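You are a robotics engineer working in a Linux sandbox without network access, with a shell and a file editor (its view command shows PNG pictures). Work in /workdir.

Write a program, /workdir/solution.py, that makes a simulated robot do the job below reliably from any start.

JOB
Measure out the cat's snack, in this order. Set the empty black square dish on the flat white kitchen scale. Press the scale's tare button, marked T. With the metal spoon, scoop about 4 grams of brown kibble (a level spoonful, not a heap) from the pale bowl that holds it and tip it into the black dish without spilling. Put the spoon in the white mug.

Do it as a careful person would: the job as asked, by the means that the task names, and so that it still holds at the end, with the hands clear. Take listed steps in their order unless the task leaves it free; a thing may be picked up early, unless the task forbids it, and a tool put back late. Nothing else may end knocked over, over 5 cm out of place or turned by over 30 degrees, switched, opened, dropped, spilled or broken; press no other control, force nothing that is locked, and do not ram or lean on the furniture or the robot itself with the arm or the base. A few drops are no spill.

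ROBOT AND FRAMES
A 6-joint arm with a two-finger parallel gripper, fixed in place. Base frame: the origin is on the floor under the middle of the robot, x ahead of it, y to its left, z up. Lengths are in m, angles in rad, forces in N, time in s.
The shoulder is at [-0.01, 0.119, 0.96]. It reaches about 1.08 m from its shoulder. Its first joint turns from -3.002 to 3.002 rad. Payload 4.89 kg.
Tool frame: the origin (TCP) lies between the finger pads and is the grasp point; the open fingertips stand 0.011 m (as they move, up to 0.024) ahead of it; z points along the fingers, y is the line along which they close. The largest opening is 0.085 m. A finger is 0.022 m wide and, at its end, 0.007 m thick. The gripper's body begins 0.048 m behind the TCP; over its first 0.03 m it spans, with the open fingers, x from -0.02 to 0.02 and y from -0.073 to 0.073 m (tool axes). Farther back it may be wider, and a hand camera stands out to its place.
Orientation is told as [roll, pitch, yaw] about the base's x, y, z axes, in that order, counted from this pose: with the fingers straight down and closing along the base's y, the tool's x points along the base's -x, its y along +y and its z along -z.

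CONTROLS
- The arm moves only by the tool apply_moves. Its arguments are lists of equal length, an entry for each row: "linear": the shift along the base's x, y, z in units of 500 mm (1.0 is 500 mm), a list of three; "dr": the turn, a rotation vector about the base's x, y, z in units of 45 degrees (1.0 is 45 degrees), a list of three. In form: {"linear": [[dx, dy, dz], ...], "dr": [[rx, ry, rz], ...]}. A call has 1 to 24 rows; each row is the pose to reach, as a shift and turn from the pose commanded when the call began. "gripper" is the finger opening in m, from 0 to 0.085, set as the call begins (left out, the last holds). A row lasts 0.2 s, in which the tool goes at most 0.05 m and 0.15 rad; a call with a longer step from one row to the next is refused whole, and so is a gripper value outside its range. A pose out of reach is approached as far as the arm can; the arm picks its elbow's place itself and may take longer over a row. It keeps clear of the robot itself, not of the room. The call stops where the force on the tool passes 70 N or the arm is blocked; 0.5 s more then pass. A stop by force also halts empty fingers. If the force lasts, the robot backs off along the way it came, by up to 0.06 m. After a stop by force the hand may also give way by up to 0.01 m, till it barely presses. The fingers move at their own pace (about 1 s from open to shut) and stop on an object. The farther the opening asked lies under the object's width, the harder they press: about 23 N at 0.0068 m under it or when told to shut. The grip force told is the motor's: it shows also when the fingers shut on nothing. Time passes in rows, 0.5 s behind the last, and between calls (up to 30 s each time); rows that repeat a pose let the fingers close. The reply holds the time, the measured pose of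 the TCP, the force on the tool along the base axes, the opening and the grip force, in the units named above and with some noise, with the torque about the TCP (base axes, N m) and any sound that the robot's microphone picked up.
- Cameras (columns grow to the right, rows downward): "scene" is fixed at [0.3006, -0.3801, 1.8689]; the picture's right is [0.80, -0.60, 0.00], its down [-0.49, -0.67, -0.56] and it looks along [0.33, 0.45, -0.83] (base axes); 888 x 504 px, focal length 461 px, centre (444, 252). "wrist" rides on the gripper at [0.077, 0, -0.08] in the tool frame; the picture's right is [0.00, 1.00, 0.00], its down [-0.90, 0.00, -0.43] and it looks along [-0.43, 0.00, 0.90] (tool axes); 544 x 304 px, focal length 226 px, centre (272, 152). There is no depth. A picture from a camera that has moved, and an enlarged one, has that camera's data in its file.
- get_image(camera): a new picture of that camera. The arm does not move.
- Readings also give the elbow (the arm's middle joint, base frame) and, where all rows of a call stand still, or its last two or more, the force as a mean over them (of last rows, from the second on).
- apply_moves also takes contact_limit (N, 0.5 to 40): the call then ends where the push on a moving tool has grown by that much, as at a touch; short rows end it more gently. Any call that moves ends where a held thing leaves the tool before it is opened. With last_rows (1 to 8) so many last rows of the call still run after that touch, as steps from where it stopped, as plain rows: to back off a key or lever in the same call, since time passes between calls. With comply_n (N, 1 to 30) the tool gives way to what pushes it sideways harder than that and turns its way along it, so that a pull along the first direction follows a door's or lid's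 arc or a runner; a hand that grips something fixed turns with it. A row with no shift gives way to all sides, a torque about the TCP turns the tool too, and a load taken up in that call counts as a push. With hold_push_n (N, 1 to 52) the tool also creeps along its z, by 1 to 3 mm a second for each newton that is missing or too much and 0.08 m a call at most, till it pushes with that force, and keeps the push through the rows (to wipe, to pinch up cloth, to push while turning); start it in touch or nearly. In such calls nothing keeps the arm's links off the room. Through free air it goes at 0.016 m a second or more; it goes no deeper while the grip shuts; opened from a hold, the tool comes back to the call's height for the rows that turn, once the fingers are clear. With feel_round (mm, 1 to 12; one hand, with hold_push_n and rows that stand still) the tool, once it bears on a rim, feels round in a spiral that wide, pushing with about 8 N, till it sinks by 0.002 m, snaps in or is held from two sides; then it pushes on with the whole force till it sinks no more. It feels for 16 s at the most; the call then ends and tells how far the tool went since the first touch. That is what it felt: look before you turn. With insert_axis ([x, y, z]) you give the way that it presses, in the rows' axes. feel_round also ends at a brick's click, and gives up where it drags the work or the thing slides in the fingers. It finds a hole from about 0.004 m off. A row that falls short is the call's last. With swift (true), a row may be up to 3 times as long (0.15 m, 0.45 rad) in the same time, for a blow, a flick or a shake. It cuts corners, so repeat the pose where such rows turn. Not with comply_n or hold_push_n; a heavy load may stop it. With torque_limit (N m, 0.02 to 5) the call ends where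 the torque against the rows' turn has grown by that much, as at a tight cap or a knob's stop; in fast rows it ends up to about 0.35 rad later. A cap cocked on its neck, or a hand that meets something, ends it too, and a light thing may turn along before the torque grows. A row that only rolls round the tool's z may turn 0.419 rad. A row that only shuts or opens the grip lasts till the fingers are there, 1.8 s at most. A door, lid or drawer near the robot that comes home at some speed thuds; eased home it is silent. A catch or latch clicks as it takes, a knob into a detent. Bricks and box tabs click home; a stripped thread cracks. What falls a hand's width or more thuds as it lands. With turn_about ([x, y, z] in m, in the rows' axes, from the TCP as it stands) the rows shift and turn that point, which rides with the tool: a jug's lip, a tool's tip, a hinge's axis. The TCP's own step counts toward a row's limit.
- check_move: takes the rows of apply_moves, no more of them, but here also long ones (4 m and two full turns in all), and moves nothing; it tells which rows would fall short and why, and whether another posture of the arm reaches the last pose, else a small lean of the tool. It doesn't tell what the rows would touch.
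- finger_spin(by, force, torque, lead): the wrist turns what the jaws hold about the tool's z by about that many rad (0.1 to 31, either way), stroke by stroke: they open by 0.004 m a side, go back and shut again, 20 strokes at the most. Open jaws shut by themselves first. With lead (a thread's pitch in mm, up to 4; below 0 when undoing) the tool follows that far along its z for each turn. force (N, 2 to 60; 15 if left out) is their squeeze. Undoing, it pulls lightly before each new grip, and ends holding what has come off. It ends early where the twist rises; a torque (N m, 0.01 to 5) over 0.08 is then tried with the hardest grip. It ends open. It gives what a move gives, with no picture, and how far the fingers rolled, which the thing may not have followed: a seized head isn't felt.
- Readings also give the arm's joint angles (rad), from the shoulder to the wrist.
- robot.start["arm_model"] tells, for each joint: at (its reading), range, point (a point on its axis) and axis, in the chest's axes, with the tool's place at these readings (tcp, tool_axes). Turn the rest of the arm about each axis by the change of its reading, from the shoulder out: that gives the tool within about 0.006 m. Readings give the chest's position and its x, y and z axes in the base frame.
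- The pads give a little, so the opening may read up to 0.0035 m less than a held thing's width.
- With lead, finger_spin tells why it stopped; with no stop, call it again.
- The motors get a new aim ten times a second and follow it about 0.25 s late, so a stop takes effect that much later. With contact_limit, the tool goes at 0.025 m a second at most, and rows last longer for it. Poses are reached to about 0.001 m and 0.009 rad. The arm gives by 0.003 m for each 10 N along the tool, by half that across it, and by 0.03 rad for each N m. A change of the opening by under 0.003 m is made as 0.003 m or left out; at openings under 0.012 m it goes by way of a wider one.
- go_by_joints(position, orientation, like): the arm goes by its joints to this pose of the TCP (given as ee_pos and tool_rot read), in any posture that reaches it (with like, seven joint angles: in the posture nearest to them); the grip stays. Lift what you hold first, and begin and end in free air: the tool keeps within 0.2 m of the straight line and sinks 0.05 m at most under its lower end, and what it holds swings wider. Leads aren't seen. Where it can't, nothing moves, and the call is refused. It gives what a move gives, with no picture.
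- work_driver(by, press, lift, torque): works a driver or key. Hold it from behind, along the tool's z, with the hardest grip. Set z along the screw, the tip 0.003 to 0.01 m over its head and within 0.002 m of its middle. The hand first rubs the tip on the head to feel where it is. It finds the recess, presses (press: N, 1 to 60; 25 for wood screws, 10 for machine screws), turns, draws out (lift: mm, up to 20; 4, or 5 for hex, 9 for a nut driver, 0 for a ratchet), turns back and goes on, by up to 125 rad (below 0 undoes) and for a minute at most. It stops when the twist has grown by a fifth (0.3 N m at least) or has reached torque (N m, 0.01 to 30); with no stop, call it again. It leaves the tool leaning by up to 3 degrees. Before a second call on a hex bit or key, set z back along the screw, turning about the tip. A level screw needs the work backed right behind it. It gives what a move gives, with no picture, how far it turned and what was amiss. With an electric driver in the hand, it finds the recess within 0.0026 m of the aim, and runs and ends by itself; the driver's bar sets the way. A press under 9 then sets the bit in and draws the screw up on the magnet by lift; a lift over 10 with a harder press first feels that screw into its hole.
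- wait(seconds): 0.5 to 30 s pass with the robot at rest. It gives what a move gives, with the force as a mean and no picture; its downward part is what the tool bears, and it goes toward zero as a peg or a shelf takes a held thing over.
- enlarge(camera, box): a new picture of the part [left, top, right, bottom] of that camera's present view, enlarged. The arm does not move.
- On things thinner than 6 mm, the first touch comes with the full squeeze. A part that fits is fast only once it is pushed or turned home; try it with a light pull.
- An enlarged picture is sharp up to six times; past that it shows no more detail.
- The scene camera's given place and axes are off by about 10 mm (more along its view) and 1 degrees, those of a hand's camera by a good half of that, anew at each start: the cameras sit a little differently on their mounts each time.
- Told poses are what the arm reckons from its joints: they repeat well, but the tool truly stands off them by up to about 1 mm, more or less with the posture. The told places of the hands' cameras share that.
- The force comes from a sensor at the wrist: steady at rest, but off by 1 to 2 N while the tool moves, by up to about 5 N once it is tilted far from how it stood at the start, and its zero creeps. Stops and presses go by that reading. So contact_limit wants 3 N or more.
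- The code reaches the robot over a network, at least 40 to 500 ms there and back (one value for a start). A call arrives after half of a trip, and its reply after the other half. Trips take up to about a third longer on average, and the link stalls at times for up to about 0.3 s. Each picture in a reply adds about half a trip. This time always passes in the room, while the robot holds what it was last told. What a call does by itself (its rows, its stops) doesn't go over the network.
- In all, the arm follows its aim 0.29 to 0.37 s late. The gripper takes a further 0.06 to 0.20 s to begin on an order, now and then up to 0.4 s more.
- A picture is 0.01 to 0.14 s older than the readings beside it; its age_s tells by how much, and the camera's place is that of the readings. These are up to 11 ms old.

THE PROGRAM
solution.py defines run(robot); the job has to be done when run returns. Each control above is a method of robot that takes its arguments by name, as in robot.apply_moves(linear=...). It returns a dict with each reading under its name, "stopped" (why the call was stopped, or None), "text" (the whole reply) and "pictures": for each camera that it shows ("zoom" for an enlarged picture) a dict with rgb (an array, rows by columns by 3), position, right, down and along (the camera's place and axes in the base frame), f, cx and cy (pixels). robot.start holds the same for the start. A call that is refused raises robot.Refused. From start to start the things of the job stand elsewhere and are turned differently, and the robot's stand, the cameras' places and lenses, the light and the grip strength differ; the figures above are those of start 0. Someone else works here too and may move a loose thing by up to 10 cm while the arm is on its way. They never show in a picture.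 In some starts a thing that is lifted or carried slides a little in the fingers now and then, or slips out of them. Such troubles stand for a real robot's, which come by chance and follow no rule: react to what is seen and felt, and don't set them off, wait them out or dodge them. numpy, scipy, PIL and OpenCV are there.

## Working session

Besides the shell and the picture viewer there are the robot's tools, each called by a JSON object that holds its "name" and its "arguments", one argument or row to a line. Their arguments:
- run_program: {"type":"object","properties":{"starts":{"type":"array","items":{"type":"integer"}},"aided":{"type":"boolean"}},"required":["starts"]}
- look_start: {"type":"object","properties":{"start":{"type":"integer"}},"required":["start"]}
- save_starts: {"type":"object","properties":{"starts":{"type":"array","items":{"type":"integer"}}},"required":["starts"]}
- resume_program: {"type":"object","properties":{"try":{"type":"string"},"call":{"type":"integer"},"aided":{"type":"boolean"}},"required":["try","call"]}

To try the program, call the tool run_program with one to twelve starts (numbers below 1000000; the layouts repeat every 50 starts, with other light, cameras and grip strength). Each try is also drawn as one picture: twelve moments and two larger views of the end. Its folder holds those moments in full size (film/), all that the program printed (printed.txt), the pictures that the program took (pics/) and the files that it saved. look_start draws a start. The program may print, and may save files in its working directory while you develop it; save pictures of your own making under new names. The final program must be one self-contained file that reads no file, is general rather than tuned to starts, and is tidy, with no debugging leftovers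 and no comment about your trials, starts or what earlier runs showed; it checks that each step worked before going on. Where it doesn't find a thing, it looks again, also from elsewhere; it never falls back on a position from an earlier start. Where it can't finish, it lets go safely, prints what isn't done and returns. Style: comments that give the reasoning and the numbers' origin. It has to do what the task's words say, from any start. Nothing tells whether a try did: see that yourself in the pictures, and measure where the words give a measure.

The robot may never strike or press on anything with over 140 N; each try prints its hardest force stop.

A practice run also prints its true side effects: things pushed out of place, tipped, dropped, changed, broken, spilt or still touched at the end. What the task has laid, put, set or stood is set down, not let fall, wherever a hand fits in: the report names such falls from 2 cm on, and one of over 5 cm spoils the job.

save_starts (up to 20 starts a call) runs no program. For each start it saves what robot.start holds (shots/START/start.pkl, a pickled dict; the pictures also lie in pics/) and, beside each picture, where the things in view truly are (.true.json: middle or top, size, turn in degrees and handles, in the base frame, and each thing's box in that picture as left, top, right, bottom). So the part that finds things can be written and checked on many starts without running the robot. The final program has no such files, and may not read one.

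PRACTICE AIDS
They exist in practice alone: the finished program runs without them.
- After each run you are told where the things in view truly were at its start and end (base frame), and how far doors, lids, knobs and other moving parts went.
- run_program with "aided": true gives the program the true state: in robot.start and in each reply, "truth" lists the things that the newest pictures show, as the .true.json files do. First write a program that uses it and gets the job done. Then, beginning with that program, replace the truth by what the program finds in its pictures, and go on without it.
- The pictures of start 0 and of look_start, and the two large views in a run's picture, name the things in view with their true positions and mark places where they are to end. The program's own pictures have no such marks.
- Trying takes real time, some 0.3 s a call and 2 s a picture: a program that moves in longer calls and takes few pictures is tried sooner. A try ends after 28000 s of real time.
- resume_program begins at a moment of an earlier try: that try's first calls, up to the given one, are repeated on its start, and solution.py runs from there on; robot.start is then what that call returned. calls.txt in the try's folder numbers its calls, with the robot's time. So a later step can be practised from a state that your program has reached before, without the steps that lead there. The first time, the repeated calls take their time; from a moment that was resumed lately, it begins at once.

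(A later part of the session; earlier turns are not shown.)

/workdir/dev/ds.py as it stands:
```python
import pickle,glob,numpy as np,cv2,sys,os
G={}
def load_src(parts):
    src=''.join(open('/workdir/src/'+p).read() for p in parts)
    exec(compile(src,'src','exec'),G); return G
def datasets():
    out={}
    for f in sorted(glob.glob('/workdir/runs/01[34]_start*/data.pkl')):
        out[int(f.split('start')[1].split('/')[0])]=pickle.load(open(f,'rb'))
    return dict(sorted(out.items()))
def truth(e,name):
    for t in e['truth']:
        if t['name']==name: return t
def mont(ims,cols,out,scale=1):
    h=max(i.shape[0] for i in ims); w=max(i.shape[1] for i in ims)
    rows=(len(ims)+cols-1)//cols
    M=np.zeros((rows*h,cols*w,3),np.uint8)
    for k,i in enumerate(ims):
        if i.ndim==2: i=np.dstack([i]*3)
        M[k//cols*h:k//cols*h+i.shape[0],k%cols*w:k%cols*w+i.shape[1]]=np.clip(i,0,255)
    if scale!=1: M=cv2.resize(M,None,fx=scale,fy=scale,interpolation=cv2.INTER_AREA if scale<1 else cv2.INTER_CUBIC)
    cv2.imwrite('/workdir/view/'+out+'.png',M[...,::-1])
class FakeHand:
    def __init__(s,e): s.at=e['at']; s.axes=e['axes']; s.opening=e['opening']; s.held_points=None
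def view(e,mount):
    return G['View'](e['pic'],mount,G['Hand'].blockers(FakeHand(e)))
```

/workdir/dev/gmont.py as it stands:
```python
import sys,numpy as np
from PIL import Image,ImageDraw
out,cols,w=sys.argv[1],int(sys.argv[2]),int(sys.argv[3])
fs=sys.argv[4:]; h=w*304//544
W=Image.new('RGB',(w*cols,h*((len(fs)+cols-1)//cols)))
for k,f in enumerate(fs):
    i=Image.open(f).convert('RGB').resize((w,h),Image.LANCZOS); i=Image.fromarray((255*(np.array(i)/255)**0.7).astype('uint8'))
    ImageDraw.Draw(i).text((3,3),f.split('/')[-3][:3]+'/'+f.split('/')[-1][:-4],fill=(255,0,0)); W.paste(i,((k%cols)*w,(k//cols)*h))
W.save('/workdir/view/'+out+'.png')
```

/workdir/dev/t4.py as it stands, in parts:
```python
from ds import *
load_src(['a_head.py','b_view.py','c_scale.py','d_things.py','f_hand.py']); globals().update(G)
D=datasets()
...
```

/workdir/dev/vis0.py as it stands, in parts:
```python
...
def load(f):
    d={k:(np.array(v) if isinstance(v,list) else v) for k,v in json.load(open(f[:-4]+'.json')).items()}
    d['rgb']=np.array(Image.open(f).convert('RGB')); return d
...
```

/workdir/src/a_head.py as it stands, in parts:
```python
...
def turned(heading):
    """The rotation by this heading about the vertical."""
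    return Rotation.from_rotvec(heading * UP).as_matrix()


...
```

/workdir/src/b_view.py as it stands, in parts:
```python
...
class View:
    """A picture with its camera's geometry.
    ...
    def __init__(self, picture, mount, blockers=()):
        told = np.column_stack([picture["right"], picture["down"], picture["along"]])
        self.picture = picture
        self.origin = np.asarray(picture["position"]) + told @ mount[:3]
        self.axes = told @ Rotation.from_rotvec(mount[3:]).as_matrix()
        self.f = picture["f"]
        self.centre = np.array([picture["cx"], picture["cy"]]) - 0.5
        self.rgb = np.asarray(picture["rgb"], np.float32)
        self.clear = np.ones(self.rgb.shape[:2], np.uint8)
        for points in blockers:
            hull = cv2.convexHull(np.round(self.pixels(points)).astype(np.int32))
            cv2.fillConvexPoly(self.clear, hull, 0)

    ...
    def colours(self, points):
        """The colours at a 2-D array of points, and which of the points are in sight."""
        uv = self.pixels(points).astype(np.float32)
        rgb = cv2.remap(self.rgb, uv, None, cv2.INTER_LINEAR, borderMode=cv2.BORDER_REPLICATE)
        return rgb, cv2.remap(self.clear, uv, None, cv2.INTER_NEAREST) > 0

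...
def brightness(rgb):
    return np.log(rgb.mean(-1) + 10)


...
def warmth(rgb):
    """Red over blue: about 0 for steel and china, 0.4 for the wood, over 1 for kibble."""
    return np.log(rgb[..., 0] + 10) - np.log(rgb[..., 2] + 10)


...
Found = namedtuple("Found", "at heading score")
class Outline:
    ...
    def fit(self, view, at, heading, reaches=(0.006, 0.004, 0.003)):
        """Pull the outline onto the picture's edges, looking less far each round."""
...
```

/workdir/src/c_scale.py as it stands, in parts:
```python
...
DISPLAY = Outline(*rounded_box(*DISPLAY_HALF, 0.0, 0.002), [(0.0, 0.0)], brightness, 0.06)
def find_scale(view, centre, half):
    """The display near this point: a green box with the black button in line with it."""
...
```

View /workdir/view/a.png

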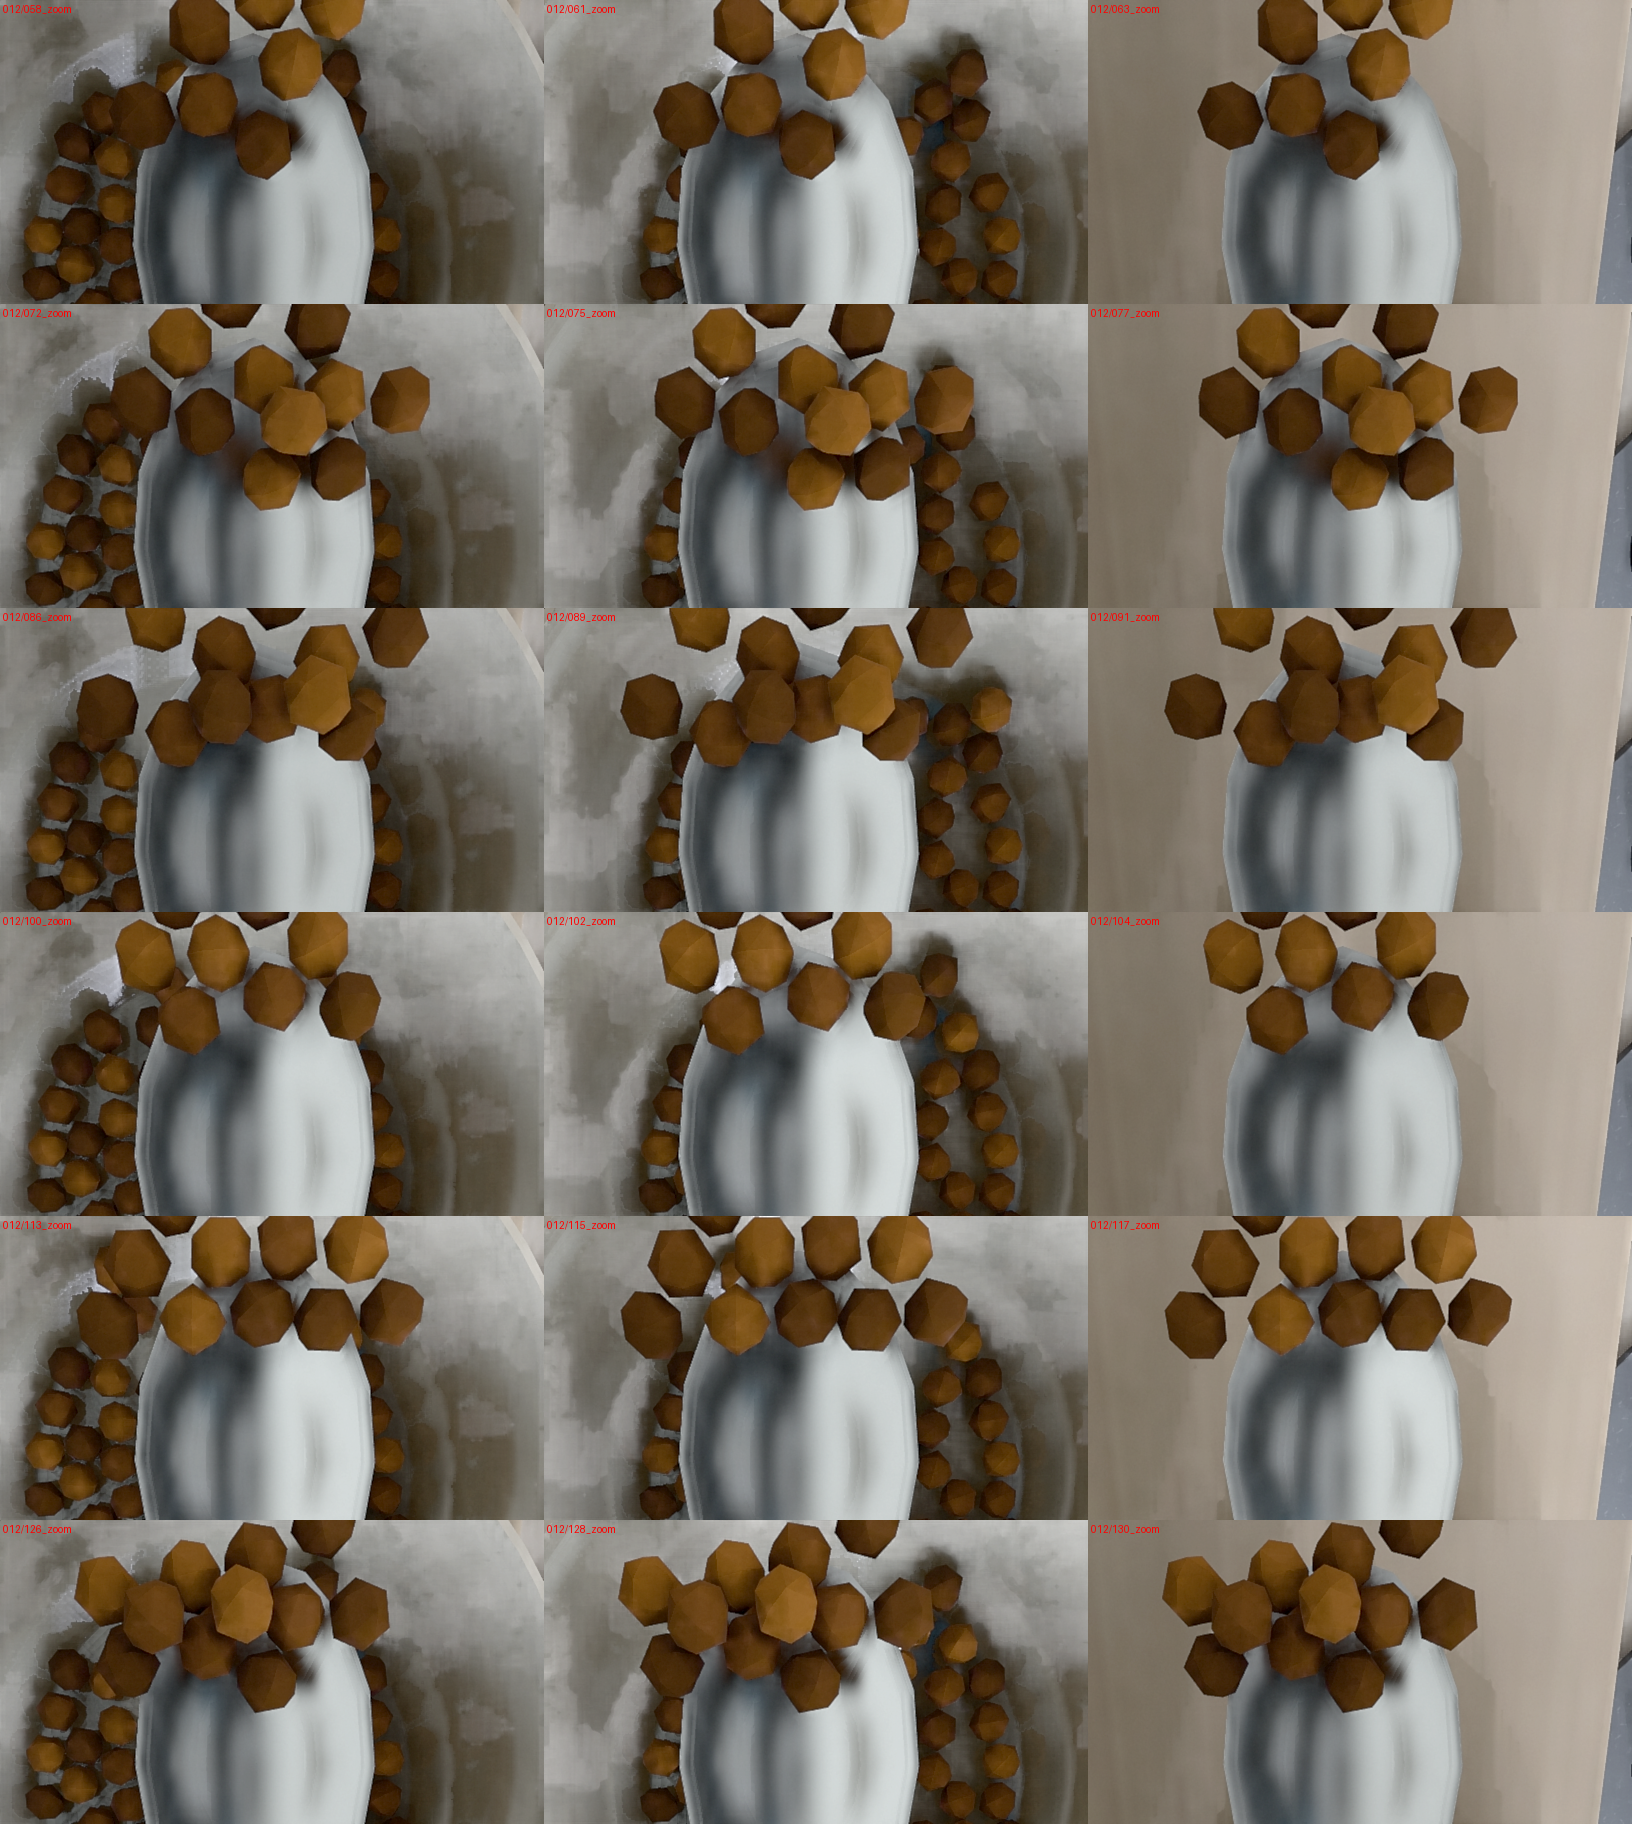

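```bash
cd /workdir/dev && cat > t5.py <<'EOF'
from ds import *
import vis0
load_src(['a_head.py','b_view.py']); globals().update(G)
fs=sorted(glob.glob('/workdir/runs/012_start12/pics/*_zoom.png'))[-40:]
eye=[7,12,12,8,11,11,10,9,8,10]
def count(rgbs,R):
    k=R/10
    small=[cv2.resize(cv2.GaussianBlur(r,(0,0),k/2),None,fx=1/k,fy=1/k,interpolation=cv2.INTER_AREA) for r in rgbs]
    warm=np.min([warmth(r) for r in small],0)
    lo,hi=np.percentile(warm,[20,95])
    br=np.array([brightness(r) for r in small]); m=warm>lo+0.5*(hi-lo)
    br-=np.median(br[:,m],axis=1)[:,None,None]
    m&=np.ptp(br,axis=0)<0.15
    disc=lambda r:(np.hypot(*np.mgrid[-12:13,-12:13])<=r).astype(np.float32)
    m=cv2.copyMakeBorder(m.astype(np.float32),8,0,0,0,cv2.BORDER_CONSTANT,value=0)
    out=1-m; out[:8]=0
    spill=cv2.filter2D(out,-1,disc(9),borderType=cv2.BORDER_REPLICATE)/disc(9).sum()
    left=m.copy(); cs=[]
    yy,xx=np.mgrid[:m.shape[0],:m.shape[1]]
    while 1:
        gain=cv2.filter2D(left,-1,disc(10),borderType=cv2.BORDER_CONSTANT)/disc(10).sum()
        # prefer discs that hug the free edge
        rim=cv2.filter2D(out,-1,disc(12.5)-disc(10.5),borderType=cv2.BORDER_REPLICATE)/(disc(12.5)-disc(10.5)).sum()
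        sc=np.where((spill<0.08)&(gain>0.12),gain+1.0*rim-3*spill,-9)
        i=np.unravel_index(sc.argmax(),sc.shape)
        if sc[i]<-1: break
        cs.append((i[1],i[0],gain[i])); left[np.hypot(yy-i[0],xx-i[1])<=10.7]=0
    return cs,m,k
ims=[]
for t in range(10):
    rg=[vis0.load(f)['rgb'].astype(np.float32) for f in fs[4*t+1:4*t+3]]
    cs,m,k=count(rg,31)
    print(eye[t],len(cs),'area %.1f'%(m.sum()/314),[round(float(c[2]),2) for c in cs])
    im=rg[0].copy(); mm=cv2.resize(m[8:],(544,304),interpolation=cv2.INTER_NEAREST); im=im*(0.5+mm[...,None]*1.1)
    for x,y,g in cs: cv2.circle(im,(int((x+.5)*k),int((y-8+.5)*k)),31,(0,255,0),1)
    ims.append(im[:230,40:480])
mont(ims,4,'a')
EOF
python t5.py
```

```text
7 7 area 6.2 [0.97, 0.91, 0.94, 0.91, 0.9, 0.56, 0.39]
12 10 area 9.6 [0.97, 0.89, 0.86, 0.86, 0.96, 0.93, 0.91, 0.76, 0.71, 0.28]
12 11 area 9.1 [0.88, 0.95, 0.93, 0.96, 0.93, 0.87, 0.98, 0.64, 0.65, 0.29, 0.18]
8 8 area 6.5 [0.92, 0.9, 0.94, 0.86, 0.91, 0.95, 0.14, 0.13]
11 10 area 9.1 [0.91, 0.93, 0.91, 0.92, 0.96, 0.87, 0.86, 0.87, 0.89, 0.18]
11 11 area 10.2 [0.87, 0.86, 0.96, 0.93, 0.92, 0.87, 0.97, 0.95, 0.74, 0.5, 0.64]
10 10 area 8.4 [0.91, 0.92, 0.9, 0.88, 0.96, 0.87, 0.74, 0.69, 0.62, 0.17]
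9 9 area 8.5 [0.94, 0.95, 0.92, 0.94, 0.93, 0.94, 0.77, 0.76, 0.58]
8 8 area 7.1 [0.92, 0.99, 0.93, 0.92, 0.97, 0.66, 0.58, 0.27]
10 10 area 9.9 [0.96, 0.96, 0.92, 0.9, 0.88, 0.99, 0.95, 0.92, 0.83, 0.54]
```

View /workdir/view/a.png

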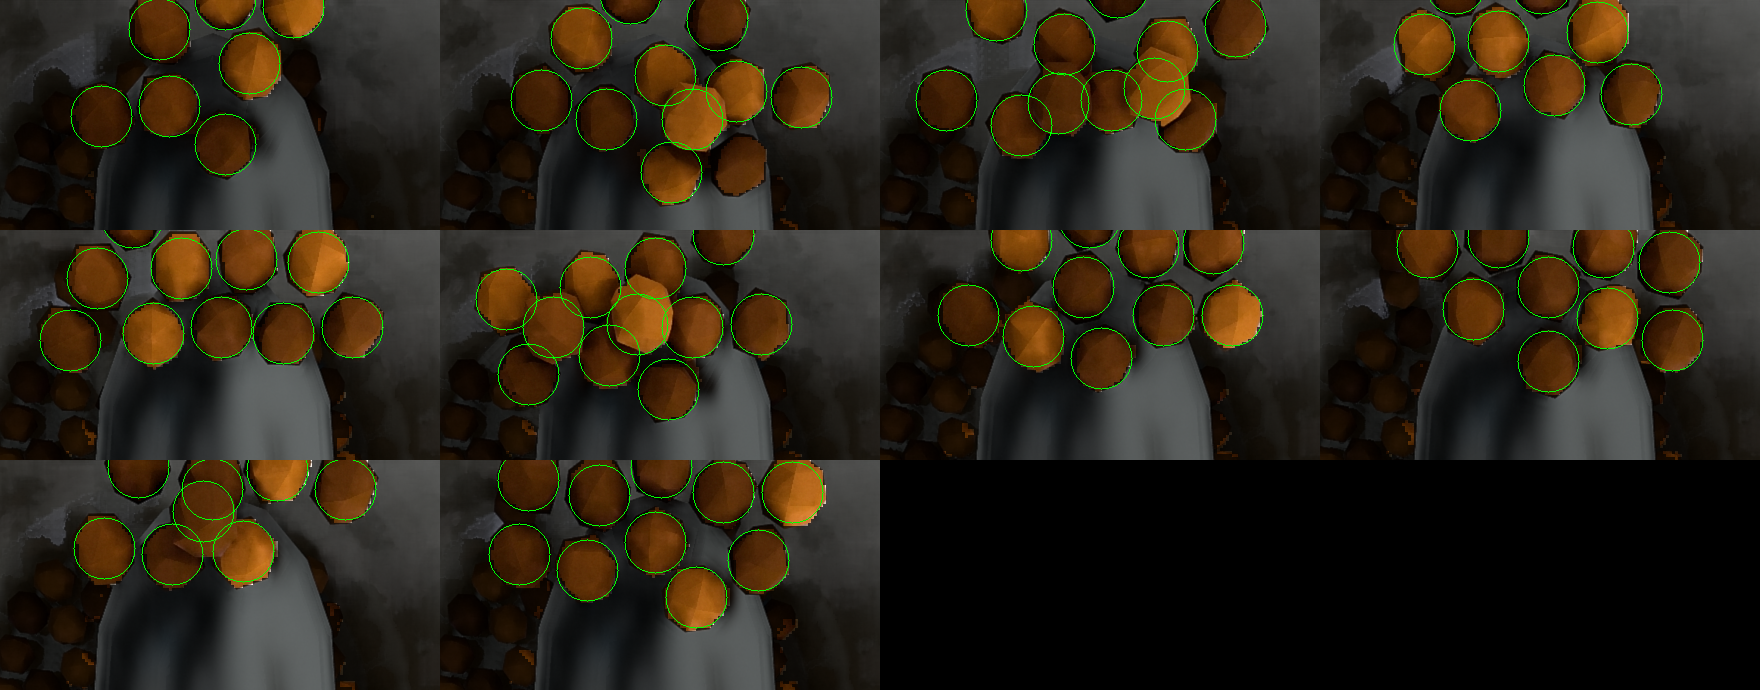

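```bash
cd /workdir/dev && cat font.py | head -20; cat > t6.py <<'EOF'
from ds import *
import vis0
from PIL import Image,ImageDraw,ImageFont
load_src(['a_head.py','b_view.py','c_scale.py']); globals().update(G)
ims=[]
def face(v,f):
    u=np.arange(-0.010,0.0101,0.00025); w=np.arange(-0.028,0.0281,0.00025)
    P=f.at+np.stack(np.broadcast_arrays(-u[:,None],-w[None,:],0.),-1)@turned(f.heading).T
    return v.colours(P)[0]
for n in ('022','030','073','097'):
    p=vis0.load(glob.glob('/workdir/runs/011_start12/pics/%s_*.png'%n)[0]); v=View(p,np.zeros(6))
    f=find_scale(v,np.array([0.564,-0.31,0.928]),0.09) or find_scale(v,np.array([0.564,-0.26,0.928]),0.12)
    print(n,f,p['f'],p['position'])
    if f: ims.append(face(v,f))
for s,d in datasets().items():
    e=[e for e in d['log'] if e['tag']=='cal'][0]; v=view(e,d['mount']); ims.append(face(v,Found(*d['scale'])))
im=Image.new('L',(450,81),200); ImageDraw.Draw(im).text((2,10),'0123456789',font=ImageFont.load_default(56),fill=0,stroke_width=2); a=np.array(im); ims+= [a[:,:225],a[:,225:]]
a=np.full((81,450),200,np.uint8); cv2.putText(a,'0123456789',(2,60),cv2.FONT_HERSHEY_SIMPLEX,2,0,7); ims+= [a[:,:225],a[:,225:]]
mont(ims,6,'a')
EOF
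python t6.py; python -c "import cv2,PIL;print(cv2.__version__,PIL.__version__)"
```

```text
import sys; sys.path.insert(0,'dev')
from vis0 import *
from PIL import ImageFont,ImageDraw
import PIL; print(PIL.__version__)
out=[]
for f in ['runs/011_start12/pics/022_zoom.png','runs/011_start12/pics/030_zoom.png','runs/011_start12/pics/073_zoom.png','runs/011_start12/pics/097_zoom.png']:
    v=View(load(f)); o=v.ortho([.564,-.31,.928],.04,.0002)[110:290]; out.append(o)
im=Image.fromarray(np.hstack(out).clip(0,255).astype('uint8')); W=Image.new('RGB',(1600,330),'white'); W.paste(im,(0,0))
ImageDraw.Draw(W).text((10,190),'35 g 0 g 9 g 13 g 24678-',font=ImageFont.load_default(size=100),fill=0,stroke_width=2)
W.save('view/a.png')
022 None 838.1 [ 0.5175 -0.3154  1.1113]
030 None 838.1 [ 0.5167 -0.3144  1.1102]
073 None 819.6 [ 0.6666 -0.3096  1.1181]
097 None 819.6 [ 0.6667 -0.3105  1.1178]
4.12.0 12.3.0Traceback (most recent call last):
  File "/workdir/dev/t6.py", line 16, in <module>
    e=[e for e in d['log'] if e['tag']=='cal'][0]; v=view(e,d['mount']); ims.append(face(v,Found(*d['scale'])))
                                                     ~~~~^^^^^^^^^^^^^^
  File "/workdir/dev/ds.py", line 26, in view
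    return G['View'](e['pic'],mount,G['Hand'].blockers(FakeHand(e)))
                                    ~^^^^^^^^
KeyError: 'Hand'
```

View /workdir/view/a.png

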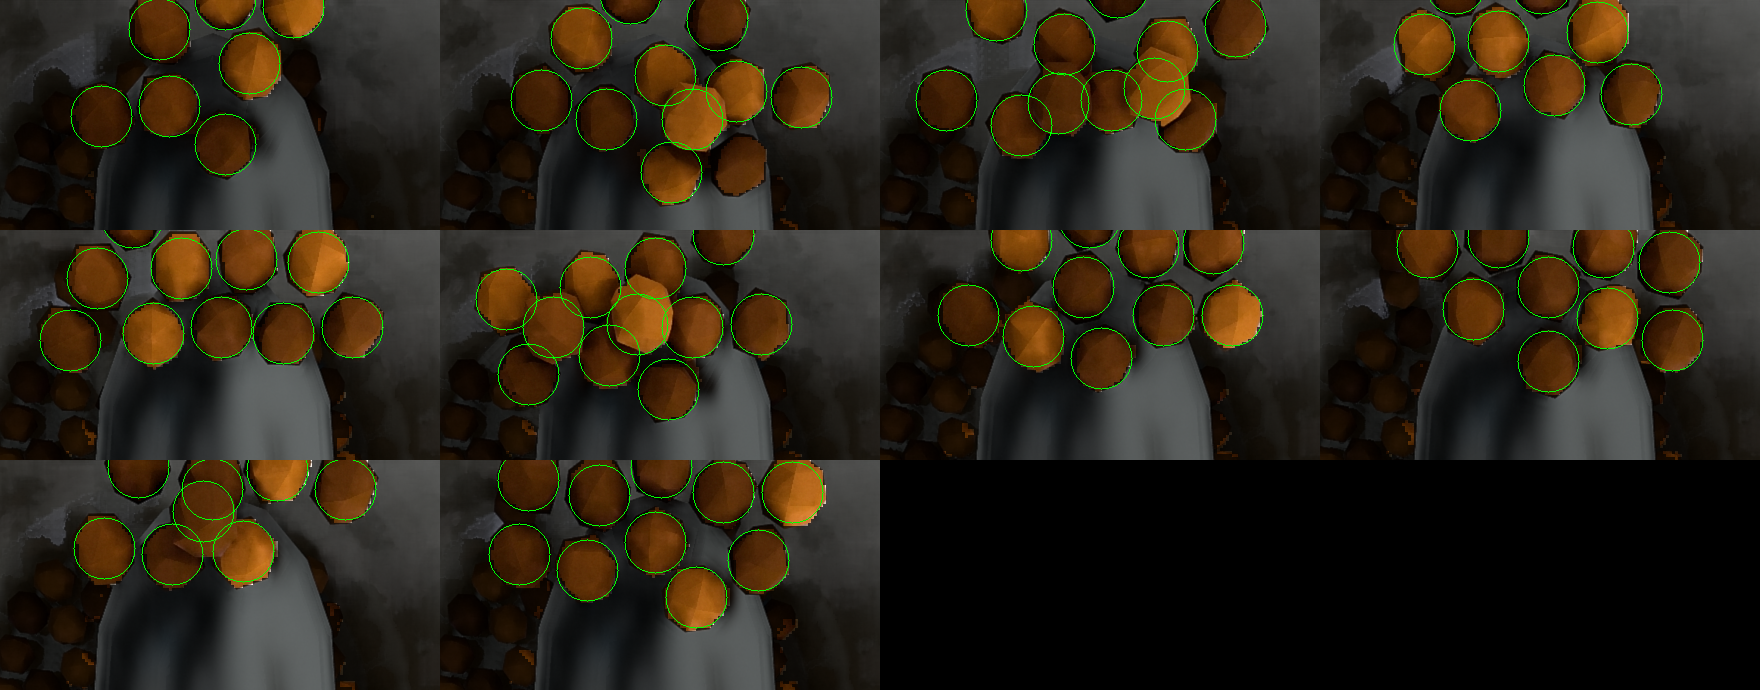

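```bash
cd /workdir/dev && sed -i "s/'c_scale.py'\]/'c_scale.py','f_hand.py']/; s/f=find_scale(v,np.array.*/f=DISPLAY.fit(v,np.array([0.564,-0.31,0.928]),0.,(0.008,0.005,0.003))/" t6.py && python t6.py
```

```text
022 Found(at=array([ 0.56183375, -0.31087635,  0.928     ]), heading=np.float64(0.014692916598421962), score=np.float64(0.6190476190476191)) 838.1 [ 0.5175 -0.3154  1.1113]
030 Found(at=array([ 0.56215338, -0.31078509,  0.928     ]), heading=np.float64(0.019788269757420627), score=np.float64(0.5595238095238095)) 838.1 [ 0.5167 -0.3144  1.1102]
073 Found(at=array([ 0.55946743, -0.30997554,  0.928     ]), heading=np.float64(0.021182995407821863), score=np.float64(0.6527777777777778)) 819.6 [ 0.6666 -0.3096  1.1181]
097 Found(at=array([ 0.55895334, -0.30979976,  0.928     ]), heading=np.float64(0.022577751500520975), score=np.float64(0.7083333333333334)) 819.6 [ 0.6667 -0.3105  1.1178]
```

View /workdir/view/a.png

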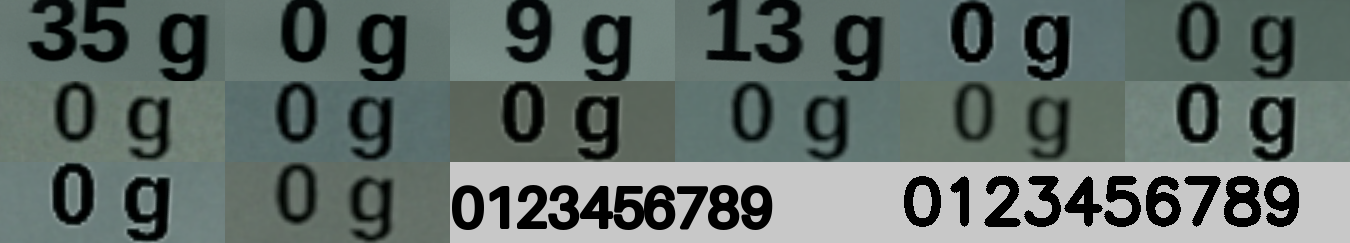

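```bash
cd /workdir/dev && cat > t6b.py <<'EOF'
from ds import *
import vis0
load_src(['a_head.py','b_view.py','c_scale.py','f_hand.py']); globals().update(G)
GL=[]
src=open('/workdir/src/c_scale.py').read(); src=src[src.index('def read_grams'):].replace("            if not max(l","            GL.append(glyph)\n            if not max(l"); exec(src)
for n in ('022','073','097'):
    p=vis0.load(glob.glob('/workdir/runs/011_start12/pics/%s_*.png'%n)[0]); v=View(p,np.zeros(6))
    f=DISPLAY.fit(v,np.array([0.564,-0.31,0.928]),0.,(0.008,0.005,0.003)); read_grams(v,f)
for r in range(9): print('   '.join(''.join(str(min(9,int(x*10))) for x in g[r]) for g in GL))
EOF
python t6b.py; cd ..; python dev/gmont.py a 3 544 runs/011_start12/pics/01[0-9]_wrist.png runs/011_start12/pics/02[0-9]_wrist.png runs/011_start12/pics/0[3-4][0-9]_wrist.png 2>&1 | tail -1; ls runs/011_start12/pics/*wrist.png | head -30
```

```text
0389850   2999995   0699950   0279900   0489960
3984795   3963331   7974894   5989800   3984796
1410297   4940000   9900298   3229800   1410197
0003694   4989960   9910299   0039800   0013794
0059960   4874896   6985899   0039800   0059950
0001696   0000299   0577598   0039700   0001596
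5610199   4500299   1200396   0049700   5610199
5984797   6974895   7964991   4479832   5984796
0589960   0589840   1699820   7888999   0589960
FileNotFoundError: [Errno 2] No such file or directory: 'runs/011_start12/pics/01[0-9]_wrist.png'
runs/011_start12/pics/000_wrist.png
runs/011_start12/pics/003_wrist.png
runs/011_start12/pics/034_wrist.png
```

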